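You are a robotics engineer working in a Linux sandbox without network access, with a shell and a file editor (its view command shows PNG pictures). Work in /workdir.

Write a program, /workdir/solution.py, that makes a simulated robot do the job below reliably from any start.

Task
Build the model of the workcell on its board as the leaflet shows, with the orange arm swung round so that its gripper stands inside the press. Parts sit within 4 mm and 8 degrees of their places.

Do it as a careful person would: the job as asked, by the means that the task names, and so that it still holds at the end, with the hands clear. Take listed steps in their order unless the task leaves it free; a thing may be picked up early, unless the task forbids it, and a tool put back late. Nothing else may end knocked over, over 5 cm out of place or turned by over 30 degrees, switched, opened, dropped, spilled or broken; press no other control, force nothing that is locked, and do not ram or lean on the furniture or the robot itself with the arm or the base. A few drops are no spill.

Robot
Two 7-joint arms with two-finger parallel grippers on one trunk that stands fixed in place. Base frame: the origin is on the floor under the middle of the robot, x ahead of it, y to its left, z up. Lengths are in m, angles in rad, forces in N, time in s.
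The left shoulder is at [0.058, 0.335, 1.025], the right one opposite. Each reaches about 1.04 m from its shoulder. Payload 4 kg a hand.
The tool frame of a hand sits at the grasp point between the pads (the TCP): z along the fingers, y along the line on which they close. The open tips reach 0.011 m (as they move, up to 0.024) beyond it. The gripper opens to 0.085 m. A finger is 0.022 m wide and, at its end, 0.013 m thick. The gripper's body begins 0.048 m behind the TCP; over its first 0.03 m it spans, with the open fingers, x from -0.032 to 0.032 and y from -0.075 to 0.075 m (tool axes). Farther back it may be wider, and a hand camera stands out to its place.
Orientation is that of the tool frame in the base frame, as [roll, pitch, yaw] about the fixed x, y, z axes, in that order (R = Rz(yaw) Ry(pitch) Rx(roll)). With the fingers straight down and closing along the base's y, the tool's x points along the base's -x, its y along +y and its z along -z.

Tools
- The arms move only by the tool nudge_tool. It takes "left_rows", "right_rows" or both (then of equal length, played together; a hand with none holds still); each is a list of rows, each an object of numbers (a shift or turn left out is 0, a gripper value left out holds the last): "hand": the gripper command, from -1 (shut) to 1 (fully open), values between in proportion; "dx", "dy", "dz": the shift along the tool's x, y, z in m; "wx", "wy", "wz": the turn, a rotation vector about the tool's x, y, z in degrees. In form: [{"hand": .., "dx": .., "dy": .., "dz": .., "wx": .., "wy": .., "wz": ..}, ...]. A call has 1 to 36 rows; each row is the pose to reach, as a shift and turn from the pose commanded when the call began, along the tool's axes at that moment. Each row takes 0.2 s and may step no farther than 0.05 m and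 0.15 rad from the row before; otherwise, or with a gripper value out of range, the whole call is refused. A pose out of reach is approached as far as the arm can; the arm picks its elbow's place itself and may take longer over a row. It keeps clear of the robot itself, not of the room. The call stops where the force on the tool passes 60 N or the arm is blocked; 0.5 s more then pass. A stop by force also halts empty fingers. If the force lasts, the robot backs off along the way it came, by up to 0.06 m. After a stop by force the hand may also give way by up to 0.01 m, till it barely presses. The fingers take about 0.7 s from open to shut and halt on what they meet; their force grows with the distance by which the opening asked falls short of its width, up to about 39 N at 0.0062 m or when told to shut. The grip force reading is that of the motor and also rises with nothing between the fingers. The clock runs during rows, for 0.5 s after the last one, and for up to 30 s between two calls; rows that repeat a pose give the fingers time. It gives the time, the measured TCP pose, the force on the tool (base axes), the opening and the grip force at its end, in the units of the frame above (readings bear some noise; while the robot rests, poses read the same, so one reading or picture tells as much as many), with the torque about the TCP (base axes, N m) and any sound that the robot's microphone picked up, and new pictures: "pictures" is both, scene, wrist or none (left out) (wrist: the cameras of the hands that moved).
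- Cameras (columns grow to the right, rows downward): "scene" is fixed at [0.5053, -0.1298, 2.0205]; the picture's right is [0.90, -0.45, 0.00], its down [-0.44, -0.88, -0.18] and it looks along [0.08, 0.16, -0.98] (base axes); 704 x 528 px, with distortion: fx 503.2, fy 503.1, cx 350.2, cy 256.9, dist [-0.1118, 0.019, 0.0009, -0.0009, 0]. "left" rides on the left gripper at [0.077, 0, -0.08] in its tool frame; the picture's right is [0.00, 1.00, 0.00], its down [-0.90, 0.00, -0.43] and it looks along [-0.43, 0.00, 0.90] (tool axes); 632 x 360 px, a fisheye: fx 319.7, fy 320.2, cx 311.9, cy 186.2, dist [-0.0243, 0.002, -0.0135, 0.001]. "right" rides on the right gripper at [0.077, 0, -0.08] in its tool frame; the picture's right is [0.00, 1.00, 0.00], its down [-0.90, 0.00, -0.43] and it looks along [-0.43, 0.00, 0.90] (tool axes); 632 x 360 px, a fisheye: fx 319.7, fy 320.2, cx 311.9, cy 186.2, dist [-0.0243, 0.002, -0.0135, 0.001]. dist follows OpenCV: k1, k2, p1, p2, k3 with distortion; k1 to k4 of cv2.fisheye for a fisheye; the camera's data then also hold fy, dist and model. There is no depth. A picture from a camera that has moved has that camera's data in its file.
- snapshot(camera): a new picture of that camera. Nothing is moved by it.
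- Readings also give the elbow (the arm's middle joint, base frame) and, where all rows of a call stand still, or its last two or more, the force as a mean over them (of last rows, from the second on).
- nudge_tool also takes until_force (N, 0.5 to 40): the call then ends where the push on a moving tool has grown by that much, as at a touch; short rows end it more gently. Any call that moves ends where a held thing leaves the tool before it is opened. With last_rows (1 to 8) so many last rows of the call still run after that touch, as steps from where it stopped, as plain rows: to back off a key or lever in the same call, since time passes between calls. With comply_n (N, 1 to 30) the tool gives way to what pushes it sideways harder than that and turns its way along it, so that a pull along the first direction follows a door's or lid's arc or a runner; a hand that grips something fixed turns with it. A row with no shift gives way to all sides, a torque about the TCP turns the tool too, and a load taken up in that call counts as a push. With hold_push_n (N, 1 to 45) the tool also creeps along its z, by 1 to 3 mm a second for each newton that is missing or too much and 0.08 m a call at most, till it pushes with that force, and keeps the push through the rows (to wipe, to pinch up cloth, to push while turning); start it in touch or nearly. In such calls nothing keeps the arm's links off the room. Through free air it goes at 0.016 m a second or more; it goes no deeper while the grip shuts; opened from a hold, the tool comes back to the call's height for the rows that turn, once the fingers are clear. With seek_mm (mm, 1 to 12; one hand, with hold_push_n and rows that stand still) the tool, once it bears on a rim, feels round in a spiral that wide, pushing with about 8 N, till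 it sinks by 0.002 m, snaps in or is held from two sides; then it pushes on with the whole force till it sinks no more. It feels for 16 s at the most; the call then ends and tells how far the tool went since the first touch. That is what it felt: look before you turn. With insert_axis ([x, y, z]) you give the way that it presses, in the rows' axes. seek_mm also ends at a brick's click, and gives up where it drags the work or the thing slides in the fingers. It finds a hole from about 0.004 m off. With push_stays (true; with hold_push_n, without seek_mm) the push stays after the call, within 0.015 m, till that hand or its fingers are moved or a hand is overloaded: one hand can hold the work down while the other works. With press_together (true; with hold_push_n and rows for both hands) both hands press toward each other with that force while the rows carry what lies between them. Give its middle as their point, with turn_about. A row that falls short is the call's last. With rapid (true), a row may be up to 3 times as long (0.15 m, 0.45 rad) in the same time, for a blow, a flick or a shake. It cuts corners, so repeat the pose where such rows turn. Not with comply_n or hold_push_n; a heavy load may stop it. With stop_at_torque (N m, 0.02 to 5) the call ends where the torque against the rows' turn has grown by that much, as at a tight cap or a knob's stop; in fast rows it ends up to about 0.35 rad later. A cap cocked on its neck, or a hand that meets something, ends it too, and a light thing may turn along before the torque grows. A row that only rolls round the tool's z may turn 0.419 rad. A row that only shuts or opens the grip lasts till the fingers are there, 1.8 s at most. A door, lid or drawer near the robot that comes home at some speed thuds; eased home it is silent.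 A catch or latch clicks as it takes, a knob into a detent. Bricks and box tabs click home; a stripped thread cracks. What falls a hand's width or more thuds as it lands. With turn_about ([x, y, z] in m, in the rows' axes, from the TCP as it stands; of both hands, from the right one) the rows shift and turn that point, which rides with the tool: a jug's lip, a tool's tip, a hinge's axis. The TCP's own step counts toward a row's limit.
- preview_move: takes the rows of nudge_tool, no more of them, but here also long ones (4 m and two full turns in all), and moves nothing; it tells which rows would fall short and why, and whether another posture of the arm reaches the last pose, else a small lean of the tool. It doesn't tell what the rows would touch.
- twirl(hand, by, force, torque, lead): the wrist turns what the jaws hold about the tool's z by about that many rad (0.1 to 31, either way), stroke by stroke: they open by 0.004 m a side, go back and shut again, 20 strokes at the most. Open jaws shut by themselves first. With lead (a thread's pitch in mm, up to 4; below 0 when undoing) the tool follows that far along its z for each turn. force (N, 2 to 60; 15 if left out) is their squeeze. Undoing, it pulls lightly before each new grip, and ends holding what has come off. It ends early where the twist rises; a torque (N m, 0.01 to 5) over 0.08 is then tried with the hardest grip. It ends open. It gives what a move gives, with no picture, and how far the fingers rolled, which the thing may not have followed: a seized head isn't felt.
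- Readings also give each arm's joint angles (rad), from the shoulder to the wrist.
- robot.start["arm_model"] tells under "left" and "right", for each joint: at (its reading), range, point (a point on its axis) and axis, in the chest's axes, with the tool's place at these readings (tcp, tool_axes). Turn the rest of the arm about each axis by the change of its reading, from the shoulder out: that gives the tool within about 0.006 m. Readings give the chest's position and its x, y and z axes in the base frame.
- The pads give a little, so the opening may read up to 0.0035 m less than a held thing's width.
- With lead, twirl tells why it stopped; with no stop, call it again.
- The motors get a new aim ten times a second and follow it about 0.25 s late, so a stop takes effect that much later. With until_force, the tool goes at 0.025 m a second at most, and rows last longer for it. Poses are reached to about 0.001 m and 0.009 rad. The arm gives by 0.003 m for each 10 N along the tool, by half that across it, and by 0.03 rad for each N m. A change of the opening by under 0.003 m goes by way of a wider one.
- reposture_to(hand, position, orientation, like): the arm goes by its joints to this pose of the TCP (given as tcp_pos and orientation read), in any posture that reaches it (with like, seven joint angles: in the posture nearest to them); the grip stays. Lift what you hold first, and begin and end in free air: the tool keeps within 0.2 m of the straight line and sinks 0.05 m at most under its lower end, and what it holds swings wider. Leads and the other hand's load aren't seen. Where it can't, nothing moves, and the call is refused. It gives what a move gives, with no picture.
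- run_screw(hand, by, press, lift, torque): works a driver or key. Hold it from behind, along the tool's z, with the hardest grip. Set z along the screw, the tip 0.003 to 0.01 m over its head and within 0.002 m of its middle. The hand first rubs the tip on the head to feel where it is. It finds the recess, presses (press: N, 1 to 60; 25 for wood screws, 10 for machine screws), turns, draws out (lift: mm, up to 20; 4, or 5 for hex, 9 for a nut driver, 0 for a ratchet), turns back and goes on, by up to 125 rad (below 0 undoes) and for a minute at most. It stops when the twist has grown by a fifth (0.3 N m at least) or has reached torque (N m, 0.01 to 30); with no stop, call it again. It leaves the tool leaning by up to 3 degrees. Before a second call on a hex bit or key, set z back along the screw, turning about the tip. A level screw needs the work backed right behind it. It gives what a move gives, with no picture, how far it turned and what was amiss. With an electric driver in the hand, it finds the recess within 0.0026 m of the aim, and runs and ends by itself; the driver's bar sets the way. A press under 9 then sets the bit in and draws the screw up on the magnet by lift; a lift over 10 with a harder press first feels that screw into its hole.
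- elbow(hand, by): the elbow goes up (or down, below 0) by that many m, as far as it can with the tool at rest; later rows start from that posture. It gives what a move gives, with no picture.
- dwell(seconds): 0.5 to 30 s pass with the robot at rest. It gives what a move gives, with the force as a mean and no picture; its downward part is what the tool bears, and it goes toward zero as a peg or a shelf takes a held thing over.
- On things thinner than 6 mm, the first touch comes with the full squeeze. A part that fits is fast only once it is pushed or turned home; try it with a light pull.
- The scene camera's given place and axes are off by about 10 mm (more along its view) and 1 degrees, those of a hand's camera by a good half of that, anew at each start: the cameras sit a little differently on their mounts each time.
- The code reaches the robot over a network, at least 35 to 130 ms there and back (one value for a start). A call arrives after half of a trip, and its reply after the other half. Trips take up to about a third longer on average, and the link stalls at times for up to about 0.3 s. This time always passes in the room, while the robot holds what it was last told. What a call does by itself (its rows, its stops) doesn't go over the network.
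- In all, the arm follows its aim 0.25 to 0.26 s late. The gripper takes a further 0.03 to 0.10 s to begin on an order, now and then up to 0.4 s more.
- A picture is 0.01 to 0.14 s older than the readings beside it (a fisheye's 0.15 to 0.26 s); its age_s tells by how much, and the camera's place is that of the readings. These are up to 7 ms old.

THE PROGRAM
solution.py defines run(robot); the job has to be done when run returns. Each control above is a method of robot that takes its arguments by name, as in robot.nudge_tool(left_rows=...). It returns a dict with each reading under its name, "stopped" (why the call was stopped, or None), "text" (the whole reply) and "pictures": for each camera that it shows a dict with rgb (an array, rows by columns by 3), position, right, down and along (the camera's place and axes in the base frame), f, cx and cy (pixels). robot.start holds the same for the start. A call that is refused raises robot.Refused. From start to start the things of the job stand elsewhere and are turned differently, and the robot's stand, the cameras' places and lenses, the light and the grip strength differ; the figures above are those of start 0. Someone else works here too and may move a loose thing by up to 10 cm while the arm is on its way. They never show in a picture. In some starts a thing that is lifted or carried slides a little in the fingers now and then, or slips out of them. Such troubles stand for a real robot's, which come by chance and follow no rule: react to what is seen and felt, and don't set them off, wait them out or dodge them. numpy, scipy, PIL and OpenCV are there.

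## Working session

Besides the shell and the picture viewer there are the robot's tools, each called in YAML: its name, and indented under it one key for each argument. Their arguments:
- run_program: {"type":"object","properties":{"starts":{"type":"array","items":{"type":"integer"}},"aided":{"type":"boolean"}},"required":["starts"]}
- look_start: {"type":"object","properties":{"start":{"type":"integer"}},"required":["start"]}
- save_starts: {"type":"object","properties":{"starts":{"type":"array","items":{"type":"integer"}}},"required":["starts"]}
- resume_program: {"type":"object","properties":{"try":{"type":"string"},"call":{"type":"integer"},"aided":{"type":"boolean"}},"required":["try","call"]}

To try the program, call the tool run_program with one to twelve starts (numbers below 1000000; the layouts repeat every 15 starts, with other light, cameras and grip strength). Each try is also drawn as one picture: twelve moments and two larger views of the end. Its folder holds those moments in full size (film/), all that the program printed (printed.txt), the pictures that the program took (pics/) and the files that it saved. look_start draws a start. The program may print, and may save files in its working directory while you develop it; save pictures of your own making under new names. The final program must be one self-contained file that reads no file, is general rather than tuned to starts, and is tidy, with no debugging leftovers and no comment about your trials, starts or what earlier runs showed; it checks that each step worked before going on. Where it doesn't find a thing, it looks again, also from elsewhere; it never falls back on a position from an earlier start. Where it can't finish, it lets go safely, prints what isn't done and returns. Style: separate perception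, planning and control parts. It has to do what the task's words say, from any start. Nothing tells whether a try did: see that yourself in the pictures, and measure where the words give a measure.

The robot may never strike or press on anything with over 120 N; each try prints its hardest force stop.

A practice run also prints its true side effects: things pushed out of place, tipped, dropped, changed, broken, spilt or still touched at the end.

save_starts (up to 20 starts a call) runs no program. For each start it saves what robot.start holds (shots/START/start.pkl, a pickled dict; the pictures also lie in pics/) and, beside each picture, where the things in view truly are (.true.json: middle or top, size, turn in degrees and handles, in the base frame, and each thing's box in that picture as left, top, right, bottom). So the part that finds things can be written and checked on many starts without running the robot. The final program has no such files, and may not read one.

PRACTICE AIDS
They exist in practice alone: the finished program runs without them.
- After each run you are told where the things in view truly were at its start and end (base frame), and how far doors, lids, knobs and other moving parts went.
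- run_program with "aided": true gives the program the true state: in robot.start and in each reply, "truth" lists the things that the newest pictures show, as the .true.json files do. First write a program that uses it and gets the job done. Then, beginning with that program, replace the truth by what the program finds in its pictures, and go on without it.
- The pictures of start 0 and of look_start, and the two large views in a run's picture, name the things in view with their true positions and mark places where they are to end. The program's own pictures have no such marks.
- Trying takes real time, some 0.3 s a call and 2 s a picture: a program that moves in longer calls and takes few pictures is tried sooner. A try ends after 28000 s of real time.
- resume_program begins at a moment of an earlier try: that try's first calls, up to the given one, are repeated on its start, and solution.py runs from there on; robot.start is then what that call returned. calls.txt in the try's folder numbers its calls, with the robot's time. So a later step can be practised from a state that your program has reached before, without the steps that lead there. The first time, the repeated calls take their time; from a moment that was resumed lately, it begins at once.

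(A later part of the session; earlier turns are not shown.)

```bash
cd /workdir && sed -n 420,600p src/40_control.py && cat dev/trace.py dev/r.py dev/g4.py dev/ed.py dev/tr.sh
```

```text
        Under a push the peg yields down and forward, so the socket starts ahead of it, and a miss is seen, not felt."""
        def follow(*way):
            inward = -self.scene.outward()
            path = [shifted(seated, (inward * ahead + UP * height) * MM) for ahead, height in way]
            return arm.move(path, 0.0013, until_force=4)

        follow((2.2, depth / MM + 1), (2.2, 4), (0.8, 2))
        if not self.load.shows_peg(arm.look()):
            return False
        for _ in range(2):
            if follow((2.5, -2), (-1.5, -4), (3, -5.5), (-1, -5.5), (2, -5.5), (0, -4)):
                break
        return True

    def _insert(self, arm, transfer, witness):
        """Puts the load into its place; where it catches, lifts it and lines it up anew."""
        name, depth = transfer.name, JOINTS[transfer.name].depth * MM
        for number, twist in enumerate(np.degrees(np.array([0, 0, 1, -1, 2, -2]) * 0.7 * MM / self.load.shape.radius)):
            seated = self._line_up(arm, transfer, witness, depth + 3 * MM, twist)
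            if name == "gripper":
                entered = self._slip_on(arm, seated, depth)
            else:
                entered = self._push_in(arm, seated, depth, seek=number > 0)
            if arm.gap < transfer.grip.width / 2:
                raise Trouble("it has left the hand")
            if entered:
                return
            if not arm.move([shifted(arm.tool, UP * (seated[2, 3] + depth + 8 * MM - arm.tool[2, 3]))], 0.005):
                raise Trouble(arm.stopped)
        raise Trouble("it does not go in")

    def _swing(self, arm):
        """With the gripper on its peg and still in hand, swings the orange arm to the middle of the press."""
        shape, aside = self.load.shape, np.cross(UP, self.scene.outward())
        for _ in range(2):
            views, _ = self._behold(arm, None)
            pose = self.load.seen_from(views[0].pose)
            press = self.scene.refit("press", views, slack(0.7, 0.2), (4, 2, 2), [(shape, pose)]).pose
            miss = (press[:3, 3] - apply(pose, shape.middle)) @ aside
            if abs(miss) < 1.5 * MM:
                return
            arm.move([shifted(arm.tool, aside * miss)], 0.002, until_force=5)

    def _release(self, arm, grip, pose):
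        arm.set_gap(release_gap(grip))
        name, self.load, self.scene.held = self.load.name, None, None
        self.scene.poses[name] = pose
        arm.move([within_reach(arm.side, backed_off(arm.tool, shape_of(name), pose))], 0.015)

    def _set_down(self, arm, grip, floor):
        """Lowers the load till it touches something or its underside is just below a height, and lets go."""
        lowest = apply(arm.tool @ self._held(arm), self.load.shape.corners)[:, 2].min()
        arm.move([shifted(arm.tool, UP * (floor - 4 * MM - lowest))], 0.004, until_force=3)
        self._release(arm, grip, self.scene.settled(self.load.name, arm.tool @ self._held(arm)))

    def _put(self, arm, transfer):
        scene, name = self.scene, transfer.name
        hover = shifted(transfer.goal, UP * (14 + JOINTS[name].depth * transfer.final) * MM)
        edge_on = kind_of(name) == "fence" and transfer.final
        # A fence comes down in front of its row: till the other hand has seen it, it might catch its neighbour.
        self._carry(arm, shifted(hover, -0.025 * edge_on * scene.poses["board"][:3, 1]))
        witness = self._witness(arm, transfer) if edge_on else None
        if not transfer.final:
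            self._line_up(arm, transfer, witness, 12 * MM, tolerance=5 * MM)
            self._set_down(arm, transfer.grip, apply(transfer.goal, self.load.shape.corners)[:, 2].min())
            return
        self._insert(arm, transfer, witness)
        if name == "gripper":
            self._swing(arm)
        self._release(arm, transfer.grip, scene.nearest_goal(name, transfer.goal))
        if name == "gripper":
            views = self._views_around(transfer.goal[:3, 3])
            scene.check("forearm", views)
            seated = scene.has_goal(name) and scene.check(name, views)
        else:
            seated = scene.check(name, *self._behold(arm, witness))
        if not seated:
            self._lose(name, transfer.goal[:3, 3])
            raise Trouble("it does not show in its place")

    def _recover(self, arm, transfer):
        """After a trouble: a part that is still held is put down. It has to be found anew, like one that slipped."""
        name = transfer.name
        if arm.gap > 1.5 * MM:
            try:
                self._carry(arm, shifted(Planner(self.scene, name).put_back(transfer), 25 * MM * UP))
            except Trouble as trouble:
                print(f"{name}: {trouble}")
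        if arm.gap > 1.5 * MM:
            self._set_down(arm, transfer.grip, self.scene.table)
            self._lose(name)
            self._check_board(arm.side)
        else:
            self.load = self.scene.held = None
            self._lose(name, arm.tool[:3, 3])
            self.dropped = True
            arm.move([within_reach(arm.side, shifted(arm.tool, way_back(arm.tool) * 0.04))], 0.015)

    def _drag(self, name):
        """Pulls a part that cannot be gripped out into the open, under the fingertips."""
        drag = Planner(self.scene, name).drag()
        if drag is None:
            self._lose(name)
            raise Trouble("no way to grip it was found")
        arm = self._use(drag.side)
        above = within_reach(arm.side, shifted(drag.tool, way_back(drag.tool) * 0.03))
        arm.travel(self.scene, above, hand_points(drag.gap), gap=drag.gap)
        arm.move([shifted(drag.tool, 5 * MM * UP), shifted(drag.tool, -8 * MM * UP)], 0.005, until_force=3)
        place = apply(self.scene.poses[name], shape_of(name).middle) - arm.tool[:3, 3]
        for first in range(0, len(drag.shifts) - 1, 6):
            shifts = drag.shifts[first + 1:first + 7] - drag.shifts[first]
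            arm.move([shifted(arm.tool, shift) for shift in shifts], 0.01, **arm.pushing(5))
            if apply(arm.tool, hand_points(drag.gap))[:, 2].min() < self.scene.table + MM:
                print(f"{name}: it is not under the fingertips")
                break
        self._lose(name, place + arm.tool[:3, 3])
        arm.move([within_reach(arm.side, shifted(arm.tool, way_back(arm.tool) * 0.04))], 0.015)

    def _step(self, name, barred):
        """Finds what is missing, or else carries a part once."""
        scene = self.scene
        scene.catch_up()
        if missing := [other for other in JOINTS if other not in scene.poses]:
            return self._search(missing[0])
        if self.dropped and scene.fitted:
            return self.inspect()
        transfer = Planner(scene, name, barred).transfer() or clearance(scene, name)
        if transfer is None:
            return self._drag(name)
        arm = self._use(transfer.side)
        try:
            self._take(arm, transfer)
            if transfer.onward:
                self._hand_over(arm, transfer)
                arm, transfer = self._other(arm.side), transfer.onward
            self._put(arm, transfer)
        except Trouble:
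            if transfer.name == name:
                barred.append(transfer)
            raise
        finally:
            if self.load:
                self._recover(arm, transfer)

    def build(self):
        """Works through the leaflet's steps till a last look finds all parts in place, or one part fails for good."""
        self.survey()
        tries, barred = collections.Counter(), collections.defaultdict(list)
        while True:
            if not self.undone():
                self.inspect()
            if not self.undone():
                return
            name = self.undone()[0]
            tries[name] += 1
            if tries[name] > self.ATTEMPTS:
                raise Trouble(f"the {name} could not be fitted")
            try:
                self._step(name, barred[name])
            except Trouble as trouble:
                print(f"{name}: {trouble}")

    def undone(self):
        return [name for name in JOINTS if not self.scene or name not in self.scene.fitted]

    def finish(self):
        """Takes both hands out of the way and tells how far the model has got."""
        for arm in self.arms.values():
            with contextlib.suppress(Trouble):
                arm.park(self.scene)
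        print(f"Not fitted: {', '.join(self.undone())}" if self.undone() else "The model is built.")


def run(robot):
    builder = Builder(robot)
    try:
        builder.build()
    except Trouble as trouble:
        print(f"Stopped: {trouble}")
    finally:
        builder.finish()


import pickle as _pk, time as _tm, traceback as _tb
np.set_printoptions(suppress=True,precision=2,linewidth=220)
_T={'t':0,'n':0,'pic':0,'views':[],'j':[]}; _log=open('trace.txt','w'); _print=print
def _say(*a): _print(f"[{_T['n']:3d} {_T['t']:5.1f}]",*a,file=_log,flush=True)
def print(*a): _print(*a); _say('**',*a)
def _wrap(cls,name,after):
    old=getattr(cls,name)
    def new(self,*a,**k):
        r=old(self,*a,**k); after(self,r,*a,**k); return r
    setattr(cls,name,new)
class _Rob:
    def __init__(s,r): s.r=r; s.start=r.start; s.Refused=r.Refused
    def __getattr__(s,n):
        def f(**k):
            r=getattr(s.r,n)(**k); _T['n']+=1; _T['t']=r.get('t',_T['t']); _T['truth']=r.get('truth') or _T.get('truth')
            side='left' if 'left_rows' in k else 'right'
            extra=[l for l in r['text'].split('\n') if l and not l.startswith(('left_','right_','chest','t:','truth')) and not l.startswith('done') and 'joints allow' not in l]
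            if n=='nudge_tool' and (r['stopped'] or 'hold_push_n' in k or 'until_force' in k or any(w in ' '.join(extra) for w in ('reach','short','sound','click','thud'))):
                _say('  call',{a:b for a,b in k.items() if 'rows' not in a and 'axis' not in a},np.array(r[side+'_tcp_pos'])*1e3,'F',r[side+'_force'],'M',r[side+'_torque'],'gap',r[side+'_finger_gap'],' | '.join(extra).replace('the force on the tool changed by as much as was asked; the commanded pose now lies on the row\'s line, as far along as the tool got','touch').replace('; the commanded pose is now the measured one','')[:250])
            if n=='reposture_to': print('reposture',k['hand'])
            if n=='nudge_tool': _T['j'].append((_T['n'],side,*r[side+'_joint angles'],*r[side+'_tcp_pos'],*r[side+'_orientation']))
            return r
        return f
import weakref as _wr
def _keep(v):
    box=[v.pose]; _boxes[v]=box; return box
_boxes=_wr.WeakKeyDictionary()
def _setattr(s,k,v):
    object.__setattr__(s,k,v)
    if k=='pose' and s in _boxes: _boxes[s][0]=v
View.__setattr__=_setattr
def _d(a,b): s=step_between(a,b); return np.r_[s[:3]*1e3,np.degrees(s[3:])]
def _look(s,v): _T['views'].append(dict(n=_T['n'],side=s.side,rgb=cv2.imencode('.jpg',v.rgb[...,::-1],[cv2.IMWRITE_JPEG_QUALITY,98,cv2.IMWRITE_JPEG_SAMPLING_FACTOR,cv2.IMWRITE_JPEG_SAMPLING_FACTOR_444])[1],f=v.focal,c=v.centre,bend=v.bend,tool=v.tool,gap=v.gap,view=_keep(v),truth=_T.get('truth'),poses=dict(_B.scene.poses) if _B.scene else None,load=(_B.load.name,_B.load.place) if _B.load else None))
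_wrap(Arm,'look',_look)
_fp=fit_pose
def fit_pose(views,shape,pose,*a,**k):
    f=_fp(views,shape,pose,*a,**k); import sys; who=sys._getframe(1).f_code.co_name; who2=sys._getframe(2).f_code.co_name
    if (who=='check' and len(a[-1])==4) or (who=='follow_from_aside' and len(a[-1])==3) or who=='unsettled' or (who=='refit' and who2!='gone'): _say('  fit',who,who2,[n for n in SHAPES if SHAPES[n] is shape][0],f'{f.support:.2f}/{f.count}',_d(pose,f.pose))
    return f
_wrap(Load,'__init__',lambda s,r,name,view,exp,tw,st,o:_say('load',name,f'{_fp([view],s.shape,s.seen_from(view.pose),slack(.05,.05),o,(2,)).support:.2f} gap {view.gap*1e3:.1f}',_d(exp,s.seen_from(view.pose)),'in tool',(inverse(view.tool)@s.seen_from(view.pose))[:3,3]*1e3))
_N={'model press':'press','model press crown':'crown','model cabinet':'cabinet','model vat':'vat','model conveyor':'conveyor','model fence':'fence','model pedestal':'pedestal','orange model arm':'arm','orange model forearm':'forearm','model gripper':'gripper'}
def _err(name,P):
    m=apply(P,shape_of(name).middle); c=[t for t in _T.get('truth') or () if _N.get(t['name'])==kind_of(name)]
    if not c: return ''
    t=min(c,key=lambda t:np.linalg.norm(m-t['centre'])); return f"ERR {(m-t['centre'])*1e3} tilt {tilt_of(P):.1f}/{t['tilt']}"
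_wrap(Builder,'_measure',lambda s,r,arm,t,w:_say(' measure',_d(r[1],r[0]),_err(t.name,r[0])))
_fo=Load.follow
def _follow(s,v,*m):
    a=s.seen_from(v.pose); r=_fo(s,v,*m); d=_d(a,s.seen_from(v.pose)); _say(' follow',len(m))
    if not r or np.abs(d).max()>1e-6: print(s.name,'SLID' if r else 'no marks',d)
    return r
Load.follow=_follow
_ck=Scene.check
def _check(s,n,views,*a):
    r=_ck(s,n,views,*a); _say('check',n,r,len(views),*((_d(s.nearest_goal(n,s.poses[n]),s.poses[n]),_err(n,s.poses[n])) if n in s.poses else ())); return r
Scene.check=_check
_wrap(Builder,'_line_up',lambda s,r,*a,**k:_say(' seated tool',r[:3,3]*1e3))
_wrap(Builder,'survey',lambda s,r:_say('survey',{n:(p[:3,3]*1e3).round(1).tolist()+[round(float(yaw_of(p)),1)] for n,p in s.scene.poses.items()}))
_wrap(Scene,'find',lambda s,r,n,rel,fallen=False:fallen and _say('find',n,bool(r),len(rel.views),f'm{r:.2f}',f'cpu {_tm.process_time():.0f}',*((s.poses[n][:3,3]*1e3,s.poses[n][:3,2],yaw_of(s.poses[n]),_err(n,s.poses[n])) if r else ())))
def _desc(t,P):
    a=t.aligned(P)@t.grip.pose; b=t.goal@t.grip.pose; d=lambda T:np.linalg.norm(T[:3,3]-HAND*T[:3,2]-SHOULDERS[t.side])*1e3; ln=lambda T:np.degrees(np.arccos(min(1,-T[2,2])))*np.sign(T[2,0])
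    return f"{t.side} c0 w{t.grip.width*1e3:.0f} s{t.grip.spot*1e3} tw{t.twist} lean{ln(a):.0f}>{ln(b):.0f} h{heading_and_swing(a)[0]:.0f}>{heading_and_swing(b)[0]:.0f} r{d(a):.0f}>{d(b):.0f} final {t.final}"+(' => '+_desc(t.onward,t.goal) if t.onward else '')
def _plan(s,t):
    if t is None: return _say('plan none')
    _say('PLAN',s.name,_desc(t,s.scene.poses[s.name]).replace('c0 ',''))
_loc=locate
def locate(view,shape,pose,*a):
    r=_loc(view,shape,pose,*a); _say(' locate',_d(pose,r),_err(_B.load.name,r)); return r
_wrap(Planner,'drag',lambda s,d:_say('PLAN drag',s.name,d and (d.side,d.tool[:3,3]*1e3,round(np.degrees(np.arccos(-d.tool[2,2]))),d.shifts[-1]*1e3,len(d.shifts)))); _wrap(Planner,'transfer',_plan); _wrap(Planner,'aside',lambda s,t,p:_plan(s,t))
def _home(s,r,v):
    try: F,G=_tp('forearm'),_tp('gripper'); _say(' shows_peg',r,'true rel',(inverse(F@frame((-.093,0,.0042)))@G)[:3,3]*1e3,round(tilt_of(F)))
    except Exception: _say(' shows_peg',r)
_wrap(Load,'shows_peg',_home)
def _tp(name):
    t=[t for t in _T['truth'] if _N.get(t['name'])==name][0]
    return frame(t['centre'],t['yaw'],spin([0,-np.radians(t['tilt']),0]))@frame(-SHAPES[name].middle)
_st=Scene.steady
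def _steady(s,v,*a):
    b=s.board_seen; p=v.pose; r=_st(s,v,*a)
    if v.pose is p: _say('  not steadied')
    if s.board_seen is not b: _say('** board moved',_d(b,s.board_seen))
    return r
Scene.steady=_steady
_bi=Builder.__init__
def _init(s,r):
    global _B; _B=s; _bi(s,r)
Builder.__init__=_init
_run=run
def run(robot):
    try: _run(_Rob(robot))
    except Exception: print(_tb.format_exc()[-900:])
    finally:
        for d in _T['views']: d['pose']=d.pop('view')[0]
        _pk.dump(dict(views=_T['views'],joints=_T['j'],mounts={k:a.mount for k,a in _B.arms.items()}),open('log.pkl','wb')); _print('cpu',round(_tm.process_time()),'MB',__import__('resource').getrusage(0).ru_maxrss//1024)
from lib import *
def load(run):
    D=pickle.load(open(sorted(glob.glob(f'/workdir/runs/{run}*'))[0]+'/log.pkl','rb')); D['by']={d['n']:d for d in D['views']}
    for d in D['views']:
        if d['rgb'].ndim<3: d['rgb']=cv2.imdecode(d['rgb'],1)[...,::-1].copy()
    B=[d for d in D['views'] if d['poses']][0]['poses']['board']
    for side in SIDES:
        w=wood_colour([view(d) for d in D['views'] if d['side']==side and not d['poses']],B)
        for d in D['views']:
            if d['side']==side: d['wood']=w
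    return D
def view(d): return View(dict(rgb=d['rgb'],f=d['f'][0],fy=d['f'][1],cx=d['c'][0],cy=d['c'][1],dist=d['bend']),d['tool'],d['gap'],d['pose'],d.get('wood'))
def show(d,z=1,names=None,lone=True,tag=None):
    v=view(d); items=[(shape_of(n),p) for n,p in (d['poses'] or {}).items() if n not in('board','leaflet') and (names is None or n in names)]
    if d['load']: items.append((shape_of(d['load'][0]),v.pose@d['load'][1]))
    return overlay(v,items,z=z,crop=False,lone=lone,tag=tag or str(d['n']))
def truth(d,word): return [(t['name'],t['centre'],t['size'],t['yaw'],t['tilt']) for t in d['truth'] or () if word in t['name']]
if __name__=='__main__':
    D=load(sys.argv[1]); pack([show(D['by'][int(n)],z=float(sys.argv[2])) for n in sys.argv[3:]],W=1910)
def tp(d,name):
    t=[t for t in d['truth'] if NAMES.get(t['name'])==name][0]
    return frame(t['centre'],t['yaw'],spin([0,-np.radians(t['tilt']),0]))@frame(-SHAPES[name].middle)
from r import *
import glob,re
ok=[]
for f in sorted(glob.glob('/workdir/runs/02[6-9]*/log.pkl')+glob.glob('/workdir/runs/030*/log.pkl')):
    run=f.split('/')[-2]
    if run=='029_start75': continue
    L=open(f.replace('log.pkl','trace.txt')).read().split('\n')
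    finds=[(int(m[1]),m[2]) for l in L if (m:=re.match(r'\[ *(\d+) .*?\] find (.*?) (True|False) 2 ',l)) and int(m[1])>45][:4]
    if not finds: continue
    D=load(run)
    for n,name in finds:
        ds=[x for x in D['views'] if x['n']<=n][-2:]; d=ds[-1]; vs=[view(x) for x in ds]
        s=Scene(d['poses']['board']); s.poses=dict(d['poses'])
        for o in set(s.poses)&set(JOINTS):
            sh=shape_of(o); P=s.poses[o]
            if s.on_board(P[:3,3]): continue
            pts=apply(P,sh.face_points[::20]); others=s.things(o)
            good=[v for v in vs if np.linalg.norm(pts.mean(0)-v.pose[:3,3])<0.42 and v.hidden(pts,others).mean()<0.4]
            if not good: continue
            fit=s.refit(o,good,slack([2,2,.5],[.1,.1,2]),(5,3,2)); c=colour_share(good,sh,fit.pose,others)
            tr=[np.linalg.norm(apply(P,sh.middle)-t['centre'])*1e3 for x in ds for t in x['truth'] or () if NAMES.get(t['name'])==kind_of(o)]
            err=min(tr) if tr else -1
            if err>4 or fit.support<0.5 or c<0.5: print(run,n,name,'|',o,len(good),'err %.0f support %.2f count %d colour %.2f'%(err,fit.support,fit.count,c),flush=True)
            else: ok.append((fit.support,c))
print(len(ok),np.percentile(ok,[0,5,50],axis=0))
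def sub(p,a,b,n=1):
    p='/workdir/'+p; s=open(p).read(); assert s.count(a)>=1,(p,a); open(p,'w').write(s.replace(a,b,n))
def between(p,a,b,new):
    p='/workdir/'+p; s=open(p).read(); i=s.index(a); j=s.index(b,i) if b else len(s); open(p,'w').write(s[:i]+new+s[j:])
#!/bin/sh
grep 'MESSED\|\*\*\|PLAN\|plan none\|find ' /workdir/runs/$1*/trace.txt | sed -e 's/PLAN //; s/ final / /g; s/ r[0-9]*>[0-9]*//g; s/\(\.[0-9]\)[0-9]\{5,\}/\1/; s/; the commanded.*//; s/ cpu [0-9]*//; s/np.float64//g; s/array//g; s/  */ /g; s/^\[ *\([0-9]*\) *[0-9.]*\]/\1/' | cut -c1-165
```

```bash
cd /workdir && cat src/00_head.py src/25_search.py
```

```text
"""Builds the workcell model on its layout board, step by step as the leaflet shows.

The file has four parts: the shapes of the things, perception, planning and control.
Poses are 4 x 4 matrices in the base frame, in metres; shapes are written down in millimetres.
"""
import collections
import contextlib
import copy
import functools
import heapq
import itertools
from dataclasses import dataclass

import cv2
import numpy as np
from scipy.ndimage import maximum_filter
from scipy.optimize import least_squares
from scipy.spatial import ConvexHull, KDTree
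from scipy.spatial.transform import Rotation

MM = 0.001
UP = np.array([0.0, 0.0, 1.0])
BENCH = np.array([[0.45, -0.55, 0.68], [1.08, 0.72, 0.82]])  # the space before the robot that is searched


def frame(position=(0, 0, 0), yaw=0.0, rotation=None):
    """A pose from a position, a turn about z in degrees and a rotation that precedes that turn."""
    pose = np.eye(4)
    c, s = np.cos(np.radians(yaw)), np.sin(np.radians(yaw))
    pose[:2, :2] = [[c, -s], [s, c]]
    if rotation is not None:
        pose[:3, :3] = pose[:3, :3] @ rotation
    pose[:3, 3] = position
    return pose


def spin(vector):
    return Rotation.from_rotvec(vector).as_matrix()


def turn_of(rotation):
    return Rotation.from_matrix(rotation[:3, :3]).as_rotvec()


def inverse(pose):
    return frame(-pose[:3, 3] @ pose[:3, :3], rotation=pose[:3, :3].T)


def apply(pose, points):
    return np.asarray(points, float) @ pose[:3, :3].T + pose[:3, 3]


def shifted(pose, shift):
    return frame(pose[:3, 3] + shift, rotation=pose[:3, :3])


def moved(pose, step, pivot):
    """The pose after a shift step[:3] and a turn step[3:] about the pivot."""
    rotation = spin(step[3:])
    return frame(pivot + step[:3] + rotation @ (pose[:3, 3] - pivot), rotation=rotation @ pose[:3, :3])


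def turned(pose, degrees, pivot):
    """The pose after a turn about the upright through the pivot."""
    return moved(pose, np.r_[0, 0, 0, np.radians(degrees) * UP], pivot)


def step_between(start, end):
    """Shift of the origin and rotation vector that lead from one pose to the other."""
    return np.r_[end[:3, 3] - start[:3, 3], turn_of(end[:3, :3] @ start[:3, :3].T)]


def yaw_of(pose):
    return np.degrees(np.arctan2(pose[1, 0] - pose[0, 1], pose[0, 0] + pose[1, 1]))


def tilt_of(pose):
    return np.degrees(np.arccos(np.clip(pose[2, 2], -1, 1)))


def wrap(degrees):
    return (degrees + 180) % 360 - 180


def unit(vectors):
    return vectors / np.maximum(np.linalg.norm(vectors, axis=-1, keepdims=True), 1e-12)


def attitude(heading, swing=(0, 0, 0)):
    """The tool's rotation: fingers down, the camera's side turned to a heading, then swung by a rotation vector."""
    return spin(swing) @ frame(yaw=heading)[:3, :3] @ np.diag([1.0, -1, -1])


def leaning(heading, lean):
    """The attitude with the fingers leaned toward the camera's side."""
    return attitude(heading, -np.radians(lean) * frame(yaw=heading)[:3, 1])


def heading_and_swing(pose):
    """Undoes attitude."""
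    axis = np.cross(-UP, pose[:3, 2])
    swing = unit(axis) * np.arctan2(np.linalg.norm(axis), -pose[2, 2])
    side = spin(-swing) @ pose[:3, 0]
    return np.degrees(np.arctan2(side[1], side[0])), swing


class Stencil:
    """A shape as it looks from straight above: its edges, and spots on its top faces."""

    def __init__(self, shape, rest, ceiling=np.inf):
        self.rest = rest
        eye = apply(rest, shape.middle) + 5 * UP

        def tops(points):
            rays = unit(points - eye)
            distance, _, material, _ = shape.cast(rest, eye, rays)
            return eye[2] + rays[:, 2] * np.minimum(distance, 9.0), material

        points = apply(rest, shape.edge_points)
        across = np.cross(UP, shape.edge_tangents @ rest[:3, :3].T)
        level = np.linalg.norm(across, axis=1) > 0.5
        points, across = points[level], unit(across[level])
        (left, one), (right, other) = tops(points + across * MM), tops(points - across * MM)
        keep = (np.abs(np.maximum(left, right) - points[:, 2]) < 2 * MM) & (points[:, 2] < ceiling)
        keep &= (np.abs(left - right) > 3 * MM) | (one != other)
        keep = self._some(np.flatnonzero(keep), 70)
        self.edges, self.bearings = points[keep], np.arctan2(across[keep, 1], across[keep, 0])
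        points = apply(rest, shape.face_points)
        keep = points[:, 2] < ceiling
        for aside in np.array([(1, 0, 0), (-1, 0, 0), (0, 1, 0), (0, -1, 0)]) * 1.2 * MM:
            height, material = tops(points + aside)
            keep &= (np.abs(height - points[:, 2]) < 2.5 * MM) & (material == shape.face_materials)
        keep = self._some(np.flatnonzero(keep), 40)
        self.spots, self.materials = points[keep], shape.face_materials[keep]
        self.radius = np.linalg.norm(self.edges[:, :2], axis=1).max()

    @staticmethod
    def _some(rows, count):
        return np.random.default_rng(0).permutation(rows)[:count]


# The ways in which a thing may be on the bench: upright, in any steady pose, on top of another, or propped up.
STANDING, LYING, PERCHED, LEANING = range(4)
FALLEN = (LYING, PERCHED, LEANING)


@functools.cache
def stencils(kind, way=STANDING):
    """Stencils of a kind of thing: upright, in each of its steady poses, or in slanting poses of all sorts."""
    shape = SHAPES[kind]
    if way == STANDING:
        return [Stencil(shape, np.eye(4), ceiling=0.13)]
    if way != LEANING:
        return [Stencil(shape, rest) for rest in shape.rests]
    downs = [spin(np.radians(around) * UP) @ spin([0, tilt, 0]) @ -UP for tilt in np.radians(np.arange(15, 180, 15))
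             for around in np.linspace(0, 360, 4 * round(6 * np.sin(tilt)), endpoint=False) if around < PERIODS[kind]]
    return [Stencil(shape, shape.laid(down)) for down in downs]


class Relief:
    """What some views show on level planes over a patch of the table, for sliding stencils across."""

    STOREY, MESH = 4 * MM, 6

    def __init__(self, views, low, high, margin, cell=2 * MM):
        self.views, self.cell, self.border, self.layers = views, cell, int(margin / cell) + 2, {}
        self.low, self.size = np.asarray(low), ((np.asarray(high) - low) / cell).astype(int) + 1
        meshes = np.indices((self.size + 2 * self.border) // self.MESH + 1).transpose(1, 2, 0)
        self.nodes = self.low + cell * ((meshes + 0.5) * self.MESH - 0.5 - self.border)

    def _pixels(self, view, height):
        """Where a view shows the cells at a height; worked out at the nodes of a coarser mesh."""
        pixels = view.project(np.dstack([self.nodes, np.full(self.nodes.shape[:2], height)]))
        return cv2.resize(pixels.astype(np.float32), None, fx=self.MESH, fy=self.MESH)

    def layer(self, height, material=None):
        """The mean over the views of how much a plane looks like a material, or else of its edges' directions."""
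        key = (round(height / self.STOREY), material)
        if key not in self.layers:
            total, count = 0, 0
            for view in self.views:
                pixels = self._pixels(view, key[0] * self.STOREY)
                seen = cv2.remap(view.free.astype(np.float32), pixels, None, cv2.INTER_NEAREST)
                if material is None:
                    flat = cv2.remap(view.soft, pixels, None, cv2.INTER_LINEAR)
                    dx, dy = [cv2.Sobel(flat, cv2.CV_32F, *order, scale=0.25) for order in ((0, 1), (1, 0))]
                    xx, yy, xy = [(a * b).mean(2) for a, b in ((dx, dx), (dy, dy), (dx, dy))]
                    value = np.stack([xx - yy, 2 * xy]) / (xx + yy + 12 ** 2)
                else:
                    value = cv2.remap(view.likeness(material), pixels, None, cv2.INTER_LINEAR)[None]
                total, count = total + value * seen, count + seen
            mean = (total / np.maximum(count, min(1.5, len(self.views)))).astype(np.float32)
            self.layers[key] = [cv2.GaussianBlur(plane, (0, 0), 0.8) for plane in mean]
        return self.layers[key]

    def _scores(self, stencil, height, yaws, colour):
        """Yields a pose and the stencil's scores all over the patch, for one turn after the other."""
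        planes = [self.layer(height + z)[part] for part in (0, 1) for z in stencil.edges[:, 2]]
        if colour:
            planes += [self.layer(height + z, stuff)[0] for z, stuff in zip(stencil.spots[:, 2], stencil.materials)]
        points, (rows, columns) = np.vstack([stencil.edges, stencil.edges, stencil.spots]), self.size.tolist()
        for yaw in yaws:
            pose, bearings = frame(height * UP, yaw), 2 * (stencil.bearings + np.radians(yaw))
            weights = np.r_[np.cos(bearings) / len(bearings), np.sin(bearings) / len(bearings),
                            np.full(len(stencil.spots), colour) / len(stencil.spots)]
            corners = np.round(apply(pose, points)[:, :2] / self.cell).astype(int) + self.border
            scores = np.zeros(self.size, np.float32)
            for plane, weight, (i, j) in zip(planes, weights.tolist(), corners.tolist()):
                cv2.scaleAdd(plane[i:i + rows, j:j + columns], weight, scores, scores)
            yield pose, scores

    def search(self, stencil, heights, yaws, colour=0.0):
        """Yields (score, pose) for a stencil that stands at one of the heights, the best place first."""
        poses, best, which = [], np.full(self.size, -np.inf, np.float32), np.zeros(self.size, int)
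        for height in heights:
            for pose, scores in self._scores(stencil, height, yaws, colour):
                which[scores > best], best = len(poses), np.maximum(best, scores)
                poses.append(pose)
        peaks = np.argwhere(best == maximum_filter(best, 7))
        for i, j in peaks[np.argsort(-best[tuple(peaks.T)])[:100]]:
            place = [*(self.low + self.cell * np.array([i, j])), 0]
            yield best[i, j], shifted(poses[which[i, j]], place) @ stencil.rest


def find_board(view, guess=None):
    """The board's pose as one view has it, near a guess or anywhere on the bench; None if it is not there."""
    stencil = stencils("board")[0]
    if guess is None:
        relief = Relief([view], *BENCH[:, :2], stencil.radius, 5 * MM)
        _, guess = next(relief.search(stencil, np.arange(*BENCH[:, 2], 0.016), np.arange(0, 360, 3)))
    relief = Relief([view], guess[:2, 3] - 0.04, guess[:2, 3] + 0.04, stencil.radius, 3 * MM)
    _, pose = next(relief.search(stencil, guess[2, 3] + np.arange(-3, 4) * 0.008, yaw_of(guess) + np.arange(-3, 4)))
    fit = fit_pose([view], SHAPES["board"], pose, slack(10, 2), reaches=(8, 6, 4, 3, 2, 2))
    return fit if fit.support > 0.6 and fit.count > 120 else None


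def wood_colour(views, board):
    """The colour that a camera gives to the bench around the board."""
    spots = np.mgrid[-0.4:0.4:0.01, -0.3:0.3:0.01, :1].reshape(3, -1).T
    spots = apply(board, spots[SHAPES["board"].depth(spots) > 0.02] - BOARD_THICKNESS * MM * UP)
    spots = spots[spots[:, 0] > apply(board, SHAPES["board"].corners)[:, 0].min()]
    return np.median(np.vstack([view.colours(spots[~view.hidden(spots, ())]) for view in views]), axis=0)


def calibrate(sightings, mounts):
    """The board's pose and the cameras' places on the hands that agree best with (side, view, fit) sightings."""
    sides, first = list(mounts), sightings[0][2].pose

    def unpack(x):
        return (frame(first[:3, 3] + x[:3], yaw_of(first) + np.degrees(x[3])),
                {side: mounts[side] @ frame(part[:3], rotation=spin(part[3:]))
                 for side, part in zip(sides, x[4:].reshape(-1, 6))})

    def errors(x):
        board, found = unpack(x)
        rows = [x[4:] / np.tile([8, 8, 8, 15, 15, 15], len(sides)) / MM]
        for side, view, fit in sightings:
            step = step_between(view.tool @ found[side] @ inverse(view.pose) @ fit.pose, board)
            rows.append(step / np.hypot(np.array([0.7, 0.7, 0.6, 2, 2, 1.7]) * MM, 3 * fit.spread))
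        return np.concatenate(rows)

    return unpack(least_squares(errors, np.zeros(4 + 6 * len(sides)), loss="soft_l1", f_scale=2, x_scale=MM).x)
```

```bash
cd /workdir && sed -n 1,330p src/30_plan.py
```

```text
# ======================================================================================
# Planning
# ======================================================================================

SIDES = ("left", "right")
SHOULDERS = {"left": np.array([0.059, 0.335, 1.025]), "right": np.array([0.059, -0.335, 1.025])}
UPPER_ARM, LOWER_ARM, HAND, REACH = 0.422, 0.3147, 0.3095, 0.731
WIDEST, CAMERA = 0.085, (0.077, 0, -0.08)


@dataclass
class Pinch:
    """Where pads can bear on a part (mm): their line of closing, the width, and how far the tips pass the spots.

    A shallow bite may fall short by some more, so that a leaning finger's corner stays clear.
    Where little stands out to be gripped, the hand may grope farther, till it touches."""
    axis: int
    width: float
    spots: list
    bite: float
    cost: float = 0.0
    short: int = 4
    grope: float = 0.0


def around(*spots):
    """The spots, mirrored in x and y."""
    return sorted({(x, y, spot[2]) for spot in spots for x, y in both(*spot[:2])})


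PINCHES = {
    "conveyor": [Pinch(0, 41.6, [(0, 0, 44)], 14), Pinch(0, 41.6, around((0, 25, 44)), 14, 1.5),
                 Pinch(2, 49.6, around((5, 18, 24.8)), 10, 2), Pinch(2, 53.3, around((5, 48, 26.6)), 10, 3),
                 Pinch(0, 42, around((0, 25, 1.5)), 10, 3)],
    "vat": [Pinch(0, 49.8, [(0, 0, 72)], 14), Pinch(1, 59.6, [(0, 0, 72)], 14, 0.3),
            Pinch(0, 49.8, [(0, 0, 55)], 14, 1), Pinch(1, 59.6, [(0, 0, 55)], 14, 1.3),
            Pinch(0, 49.8, [(0, 0, 25)], 14, 2), Pinch(1, 59.6, [(0, 0, 25)], 14, 2.3)],
    "press": [Pinch(0, 43.2, [(0, 0, 63.5)], 5.5), Pinch(0, 48, around((0, 31, 100)), 14, 1.5),
              Pinch(0, 49.6, around((0, 18, 42), (0, 0, 42)), 12, 1), Pinch(1, 71.7, [(0, 0, 42)], 12, 2),
              Pinch(1, 70, around((20, 0, 90)), 10, 2)],
    "fence": [Pinch(1, 4, around((aside, 0, z)), 12, (aside / 40) ** 2 + (88 - z) / 50)
              for aside in (0, 15, 30) for z in (88, 78)]
    + [Pinch(2, 16, around((0, 7, 8), (20, 7, 8)), 4.5, 1, 12, grope=3)],
    "pedestal": [Pinch(axis, 43.8, [(0, 0, z)], 5.5, cost) for axis in (0, 1) for z, cost in ((16.5, 0), (6, 2))],
    "arm": [Pinch(1, 17.5, [(-11, 0, 50)], 5.5)] + [Pinch(axis, 37.8, [(0, 0, 15)], 6, 2) for axis in (0, 1)],
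    "forearm": [Pinch(1, 19.3, [(0, 0, 9)], 6), Pinch(1, 14.3, [(-28, 0, 8)], 5, 1.5),
                Pinch(1, 14.3, [(-48, 0, 6.5)], 5, 3), Pinch(2, 13.6, [(-48, 0, 6.8)], 5, 2)],
    "gripper": [Pinch(1, 17.5, [(0, 0, 8)], 5), Pinch(1, 35.3, [(-55, 0, 4.5)], 3, 2.5, 8),
                Pinch(2, 10.6, [(-55, y, 5.3) for y in (-5, 5)], 9, 2)],
    "crown": [Pinch(0, 53.8, [(0, 0, 11)], 7), Pinch(0, 53.8, around((0, 20, 11)), 7, 2),
              Pinch(2, 19.6, around((18, 0, 9.8), (18, 25, 9.8)), 12, 3)],
    "cabinet": [Pinch(0, 23.6, [(0, 0, 26)], 11), Pinch(1, 51.5, [(0, 0, 26)], 11, 0.5),
                Pinch(1, 51.5, around((4, 0, 14), (4, 0, 26)), 8, 2, 0), Pinch(2, 39.5, around((4, 12, 20)), 8, 3, 0)]}


@dataclass
class Grip:
    """A way to hold a part: the tool's pose in the part's frame."""
    pose: np.ndarray
    spot: np.ndarray
    width: float
    cost: float
    grope: float


@dataclass
class Transfer:
    """One carry: to the part's place if it is final, else to a spot to stand on or to the hand of an onward carry.

    The hand comes at a twist to the part, which the closing pads then take out."""
    name: str
    side: str
    grip: Grip
    opening: float
    goal: np.ndarray
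    start: np.ndarray = None
    twist: float = 0.0
    final: bool = False
    onward: "Transfer" = None

    def aligned(self, pose):
        """The part's pose once the pads have closed on it."""
        return turned(pose, self.twist, apply(pose, self.grip.spot))


@dataclass
class Drag:
    """A pull of a part across the bench under the fingertips, from a tool pose through some shifts."""
    side: str
    tool: np.ndarray
    shifts: np.ndarray
    gap = 0.02


def in_boxes(points, boxes, margin=0.0):
    """For each box, whether any of the points lies in it or within a margin (mm) of it."""
    margin = np.asarray(margin) * MM
    return ((points[:, None] > boxes[:, 0] - margin) & (points[:, None] < boxes[:, 1] + margin)).all(2).any(0)


@functools.cache
def grips(kind):
    """All grips at which the shut hand touches the part with its pads, and with nothing else."""
    shape, found = SHAPES[kind], []
    for pinch in PINCHES[kind]:
        width, closing = pinch.width * MM, np.eye(3)[pinch.axis]
        boxes, shorts = hand_boxes(width), range(0, 1 + pinch.short * (pinch.bite < 10), 2)
        for spot, angle in itertools.product(np.array(pinch.spots) * MM, np.radians(np.arange(0, 360, 5))):
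            fingers = spin(closing * angle) @ np.roll(closing, 1)
            for line, short in itertools.product((closing, -closing), shorts):
                pose = frame(spot + fingers * ((pinch.bite - short) * MM - fingertip(width)),
                             rotation=np.c_[np.cross(line, fingers), line, fingers])
                if (not in_boxes(apply(inverse(pose), shape.face_points), boxes, -0.8).any()
                        and in_boxes(apply(inverse(pose), shape.points), boxes[:2], [-1.5, 1.5, -2.5]).all()):
                    found.append(Grip(pose, spot, width, pinch.cost + short / pinch.bite, pinch.grope * MM))
    return found


@functools.cache
def hand_points(gap):
    """Points all over the hand, in its tool frame."""
    points = []
    for number, (low, high) in enumerate(hand_boxes(gap)):
        counts = np.ceil((high - low) / ((5 if number < 2 else 9) * MM)).astype(int) + 1
        cells = np.indices(counts).reshape(3, -1).T
        points.append(low + (high - low) * cells[((cells == 0) | (cells == counts - 1)).any(1)] / (counts - 1))
    return np.vstack(points)


def excess(value, easy, limit):
    """A cost that is 0 up to an easy value, 1 at the limit and infinite beyond it."""
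    share = np.maximum((value - easy) / (limit - easy), 0)
    return np.where(share > 1, np.inf, share ** 2)


def strain(side, tools):
    """A cost for how near an arm with its elbow up comes to its limits at each of some tool poses."""
    def angle(a, b):
        return np.degrees(np.arccos(np.clip((a * b).sum(-1), -1, 1)))

    camera, closing, fingers, places = np.moveaxis(tools[..., :3, :], -1, 0)
    reach = places - HAND * fingers - SHOULDERS[side]
    length, along = np.linalg.norm(reach, axis=-1), unit(reach)
    across = unit(np.cross(UP, along))
    bend = np.arccos(np.minimum((length ** 2 + LOWER_ARM ** 2 - UPPER_ARM ** 2) / (2 * length * LOWER_ARM), 1))
    lower_arm = along * np.cos(bend)[..., None] + np.cross(across, along) * np.sin(bend)[..., None]
    hinge, flex, lean = unit(np.cross(lower_arm, fingers)), angle(lower_arm, fingers), angle(fingers, -UP)
    return (excess(length, 0.70, REACH) + excess(angle(across, hinge), 70, 110) + excess(flex, 35, 12)
            + excess(flex, 100, 113) + excess(angle(-hinge, closing), 110, 155)
            + excess(angle(closing, -np.eye(3)[1]), 100, 140) + 2.5 * excess(lean, 0, 78)
            + excess(angle(camera, UP), 90, 135))


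def within_reach(side, tool):
    """The tool pose, drawn level toward the shoulder if it is too far out."""
    reach = tool[:3, 3] - HAND * tool[:3, 2] - SHOULDERS[side]
    room = np.sqrt(max(REACH ** 2 - reach[2] ** 2, 0.1))
    return shifted(tool, np.r_[unit(reach[:2]) * min(room - np.linalg.norm(reach[:2]), 0), 0])


def way_back(tools):
    """The direction in which the hand leaves a part."""
    return unit(0.4 * UP - tools[..., :3, 2])


def backed_off(tool, shape, pose):
    """The tool pose, drawn back till the fingertips are clear of a part."""
    tips, way = apply(tool, [0, 0, fingertip(0)]), way_back(tool)
    return shifted(tool, way * max(((apply(pose, shape.corners) - tips) @ way).max() + 15 * MM, 45 * MM))


def drawn_back(tool, distance):
    return shifted(tool, -distance * tool[:3, 2])


def release_gap(grip):
    return min(grip.width + 13 * MM, WIDEST)


def taking_gap(grip):
    return min(grip.width + 22 * MM, WIDEST)


def cheapest(bounds, cost_of):
    """The least of some results (cost, ...) that are slow to work out, given a lower bound for each cost."""
    best = (np.inf,)
    for index in np.argsort(bounds):
        if bounds[index] >= best[0]:
            break
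        best = min(best, cost_of(index), key=lambda result: result[0])
    return best


def shortest_way(step_cost, end_cost, limit):
    """The cost and the cells of the cheapest way over a grid from (0, 0) to an end, if it is below a limit."""
    queue, seen, step_cost = [(0.0, False, [(0, 0)])], set(), functools.cache(step_cost)
    while queue and queue[0][0] < limit and step_cost((0, 0)) < np.inf:
        total, arrived, way = heapq.heappop(queue)
        if arrived:
            return total, way
        if way[-1] not in seen:
            seen.add(way[-1])
            heapq.heappush(queue, (total + end_cost(way[-1]), True, way))
            for i, j in itertools.product((-1, 0, 1), repeat=2):
                cell = (way[-1][0] + i, way[-1][1] + j)
                if cell not in seen:
                    heapq.heappush(queue, (total + step_cost(cell) * np.hypot(i, j), False, way + [cell]))
    return limit, None


class HeightMap:
    """The top of some things over a grid."""

    CELL = 2 * MM

    def __init__(self, things, floor=0.0):
        points = np.vstack([np.zeros((1, 3)) + [*BENCH[:, :2].mean(0), floor]]
                           + [apply(pose, shape.points) for shape, pose in things])
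        self.origin = points[:, :2].min(0) - 20 * self.CELL
        cells = np.round((points[:, :2] - self.origin) / self.CELL).astype(int)
        self.heights, self.grown = np.full(cells.max(0) + 20, floor, np.float32), {}
        np.maximum.at(self.heights, tuple(cells.T), points[:, 2])

    def lack(self, points, margin, headroom=None):
        """How far the points would have to rise to keep a margin (mm) from the things."""
        if margin not in self.grown:
            size = 2 * round(margin * MM / self.CELL) + 1
            self.grown[margin] = cv2.dilate(self.heights, cv2.getStructuringElement(cv2.MORPH_ELLIPSE, (size, size)))
        cells = ((points[:, :2] - self.origin) / self.CELL + 0.5).astype(int)
        i, j = np.clip(cells, 0, np.array(self.heights.shape) - 1).T
        return (self.grown[margin][i, j] - points[:, 2]).max() + (margin if headroom is None else headroom) * MM


def blend(start, heading, end, count):
    """Tool poses on the line from one to another, the heading going on from the given one."""
    first, first_swing = heading_and_swing(start)
    last, last_swing = heading_and_swing(end)
    ends = [np.r_[start[:3, 3], heading + wrap(first - heading), first_swing], np.r_[end[:3, 3], last, last_swing]]
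    return [frame(row[:3], rotation=attitude(row[3], row[4:])) for row in np.linspace(*ends, count + 1)]


def obstacles(scene):
    """The top of all that is on the bench. While a part is missing, it might be anywhere."""
    unknown = max([2 * shape_of(name).radius for name in JOINTS if name not in scene.poses and name != scene.held],
                  default=0)
    return HeightMap(scene.things() + [(SHAPES["board"], scene.poses["board"])], scene.table + min(unknown, 0.13))


def route(scene, side, start, heading, end, points):
    """Legs of tool poses that go up, across and down, as low as is clear for points that ride with the tool."""
    turn = abs(heading_and_swing(end)[0] - heading) + np.degrees(np.linalg.norm(start[:3, 2] - end[:3, 2]))
    count = int(max(np.linalg.norm(end[:3, 3] - start[:3, 3]) / 0.015, turn / 4)) + 1
    across = [within_reach(side, pose) for pose in blend(start, heading, end, count)]
    if scene:
        things = obstacles(scene)
        for _ in range(3):
            height = max(pose[2, 3] + things.lack(apply(pose, points), 20) for pose in across)
            across = [within_reach(side, shifted(pose, UP * max(height - pose[2, 3], 0))) for pose in across]

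    def upright(tool, top):
        rises = np.linspace(0, top[2, 3] - tool[2, 3], 8)[1:-1]
        return [within_reach(side, shifted(tool, UP * rise)) for rise in rises]

    legs = [[start, *upright(start, across[0]), across[0]], across, [across[-1], *upright(end, across[-1])[::-1], end]]
    return [leg for leg in legs if leg is across or np.linalg.norm(leg[0] - leg[-1]) > MM]


def lookout(scene, side, mount, target, distance, heading=0, lean=25):
    """A free tool pose from which the hand's camera looks at a point, as nearly as the arm reaches."""
    rotation = leaning(heading, lean)
    tool = within_reach(side, frame(target - rotation @ (mount[:3, 3] + mount[:3, 2] * distance), rotation=rotation))
    rise = obstacles(scene).lack(apply(tool, hand_points(WIDEST)), 20) if scene else 0
    return within_reach(side, shifted(tool, UP * max(rise, 0)))


class Options:
    """The ways to take a part, or to put it down, by arm, grip and variant: lower bounds, and costs on demand."""

    def __init__(self, bounds, result):
        self.bounds = bounds.min(2)
        self.best = functools.cache(
            lambda arm, number: cheapest(bounds[arm, number], functools.partial(result, arm, number)))


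class Planner:
    """Chooses how to carry one part: straight to its place, by way of a spot to stand on, or from hand to hand."""

    REGRIP, FLIP, HANDOVER = 4.0, 8.0, 10.0
    TURNS = np.array([frame(rotation=turn) for turn in Rotation.random(6000, 0).as_matrix()])

    def __init__(self, scene, name, barred=()):
        self.scene, self.name, self.kind, self.shape = scene, name, kind_of(name), shape_of(name)
        base = JOINTS[name].base
        self.base = [(shape_of(base), scene.poses[base])] * (base != "board")
        self.floor = HeightMap([(SHAPES["board"], scene.poses["board"])], scene.table)
        self.clutter = HeightMap(scene.things(name, base))
        self.grips = grips(self.kind)
        self.grip_poses = np.array([grip.pose for grip in self.grips])
        self.grip_costs = np.tile([grip.cost for grip in self.grips], (2, 1))
        for old in barred:
            self.grip_costs[SIDES.index(old.side)] += 3 * (np.abs(self.grip_poses - old.grip.pose).max((1, 2)) < 0.1)

    def _crowding(self, points):
        if self.floor.lack(points, 4, 1.2) > 0:
            return np.inf
        tiers = ((20, 20, 0), (14, 14, 0.2), (10, 10, 0.6), (7, 7, 1.5), (4, 1.5, 4))
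        return next((cost for *margins, cost in tiers if self.clutter.lack(points, *margins) <= 0), np.inf)

    def _access(self, side, grip, opening, pose, outline):
        """The cost of the hand's way in to a part, or out from it."""
        tool = pose @ grip.pose
        back = backed_off(tool, self.shape, pose)
        if np.linalg.norm(within_reach(side, back) - back) > 3 * MM:
            return np.inf
        points = apply(tool, hand_points(round(opening, 3)))
        points = np.vstack([points + (back - tool)[:3, 3] * share for share in (0, 0.4, 1)])
        if outline.lack(points, 4, 1.5) > 0:
            return np.inf
        return self._crowding(np.vstack([points, apply(tool, hand_points(round(grip.width, 3)))]))

    def _strains(self, tools):
        """Costs by arm for tool poses near the table, where the pads should close about level."""
        corners = np.array([corner for low, high in hand_boxes(0.04) for corner in itertools.product(*zip(low, high))])
        lowest = (tools[..., 2, :3] @ corners.T).min(-1) + tools[..., 2, 3]
        costs = np.where(lowest > self.scene.table - 3 * MM, excess(np.abs(tools[..., 2, 1]), 0.1, 0.6), np.inf)
        return np.array([costs + strain(side, tools) for side in SIDES])

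    def _picks(self, start, most_twist=0):
```

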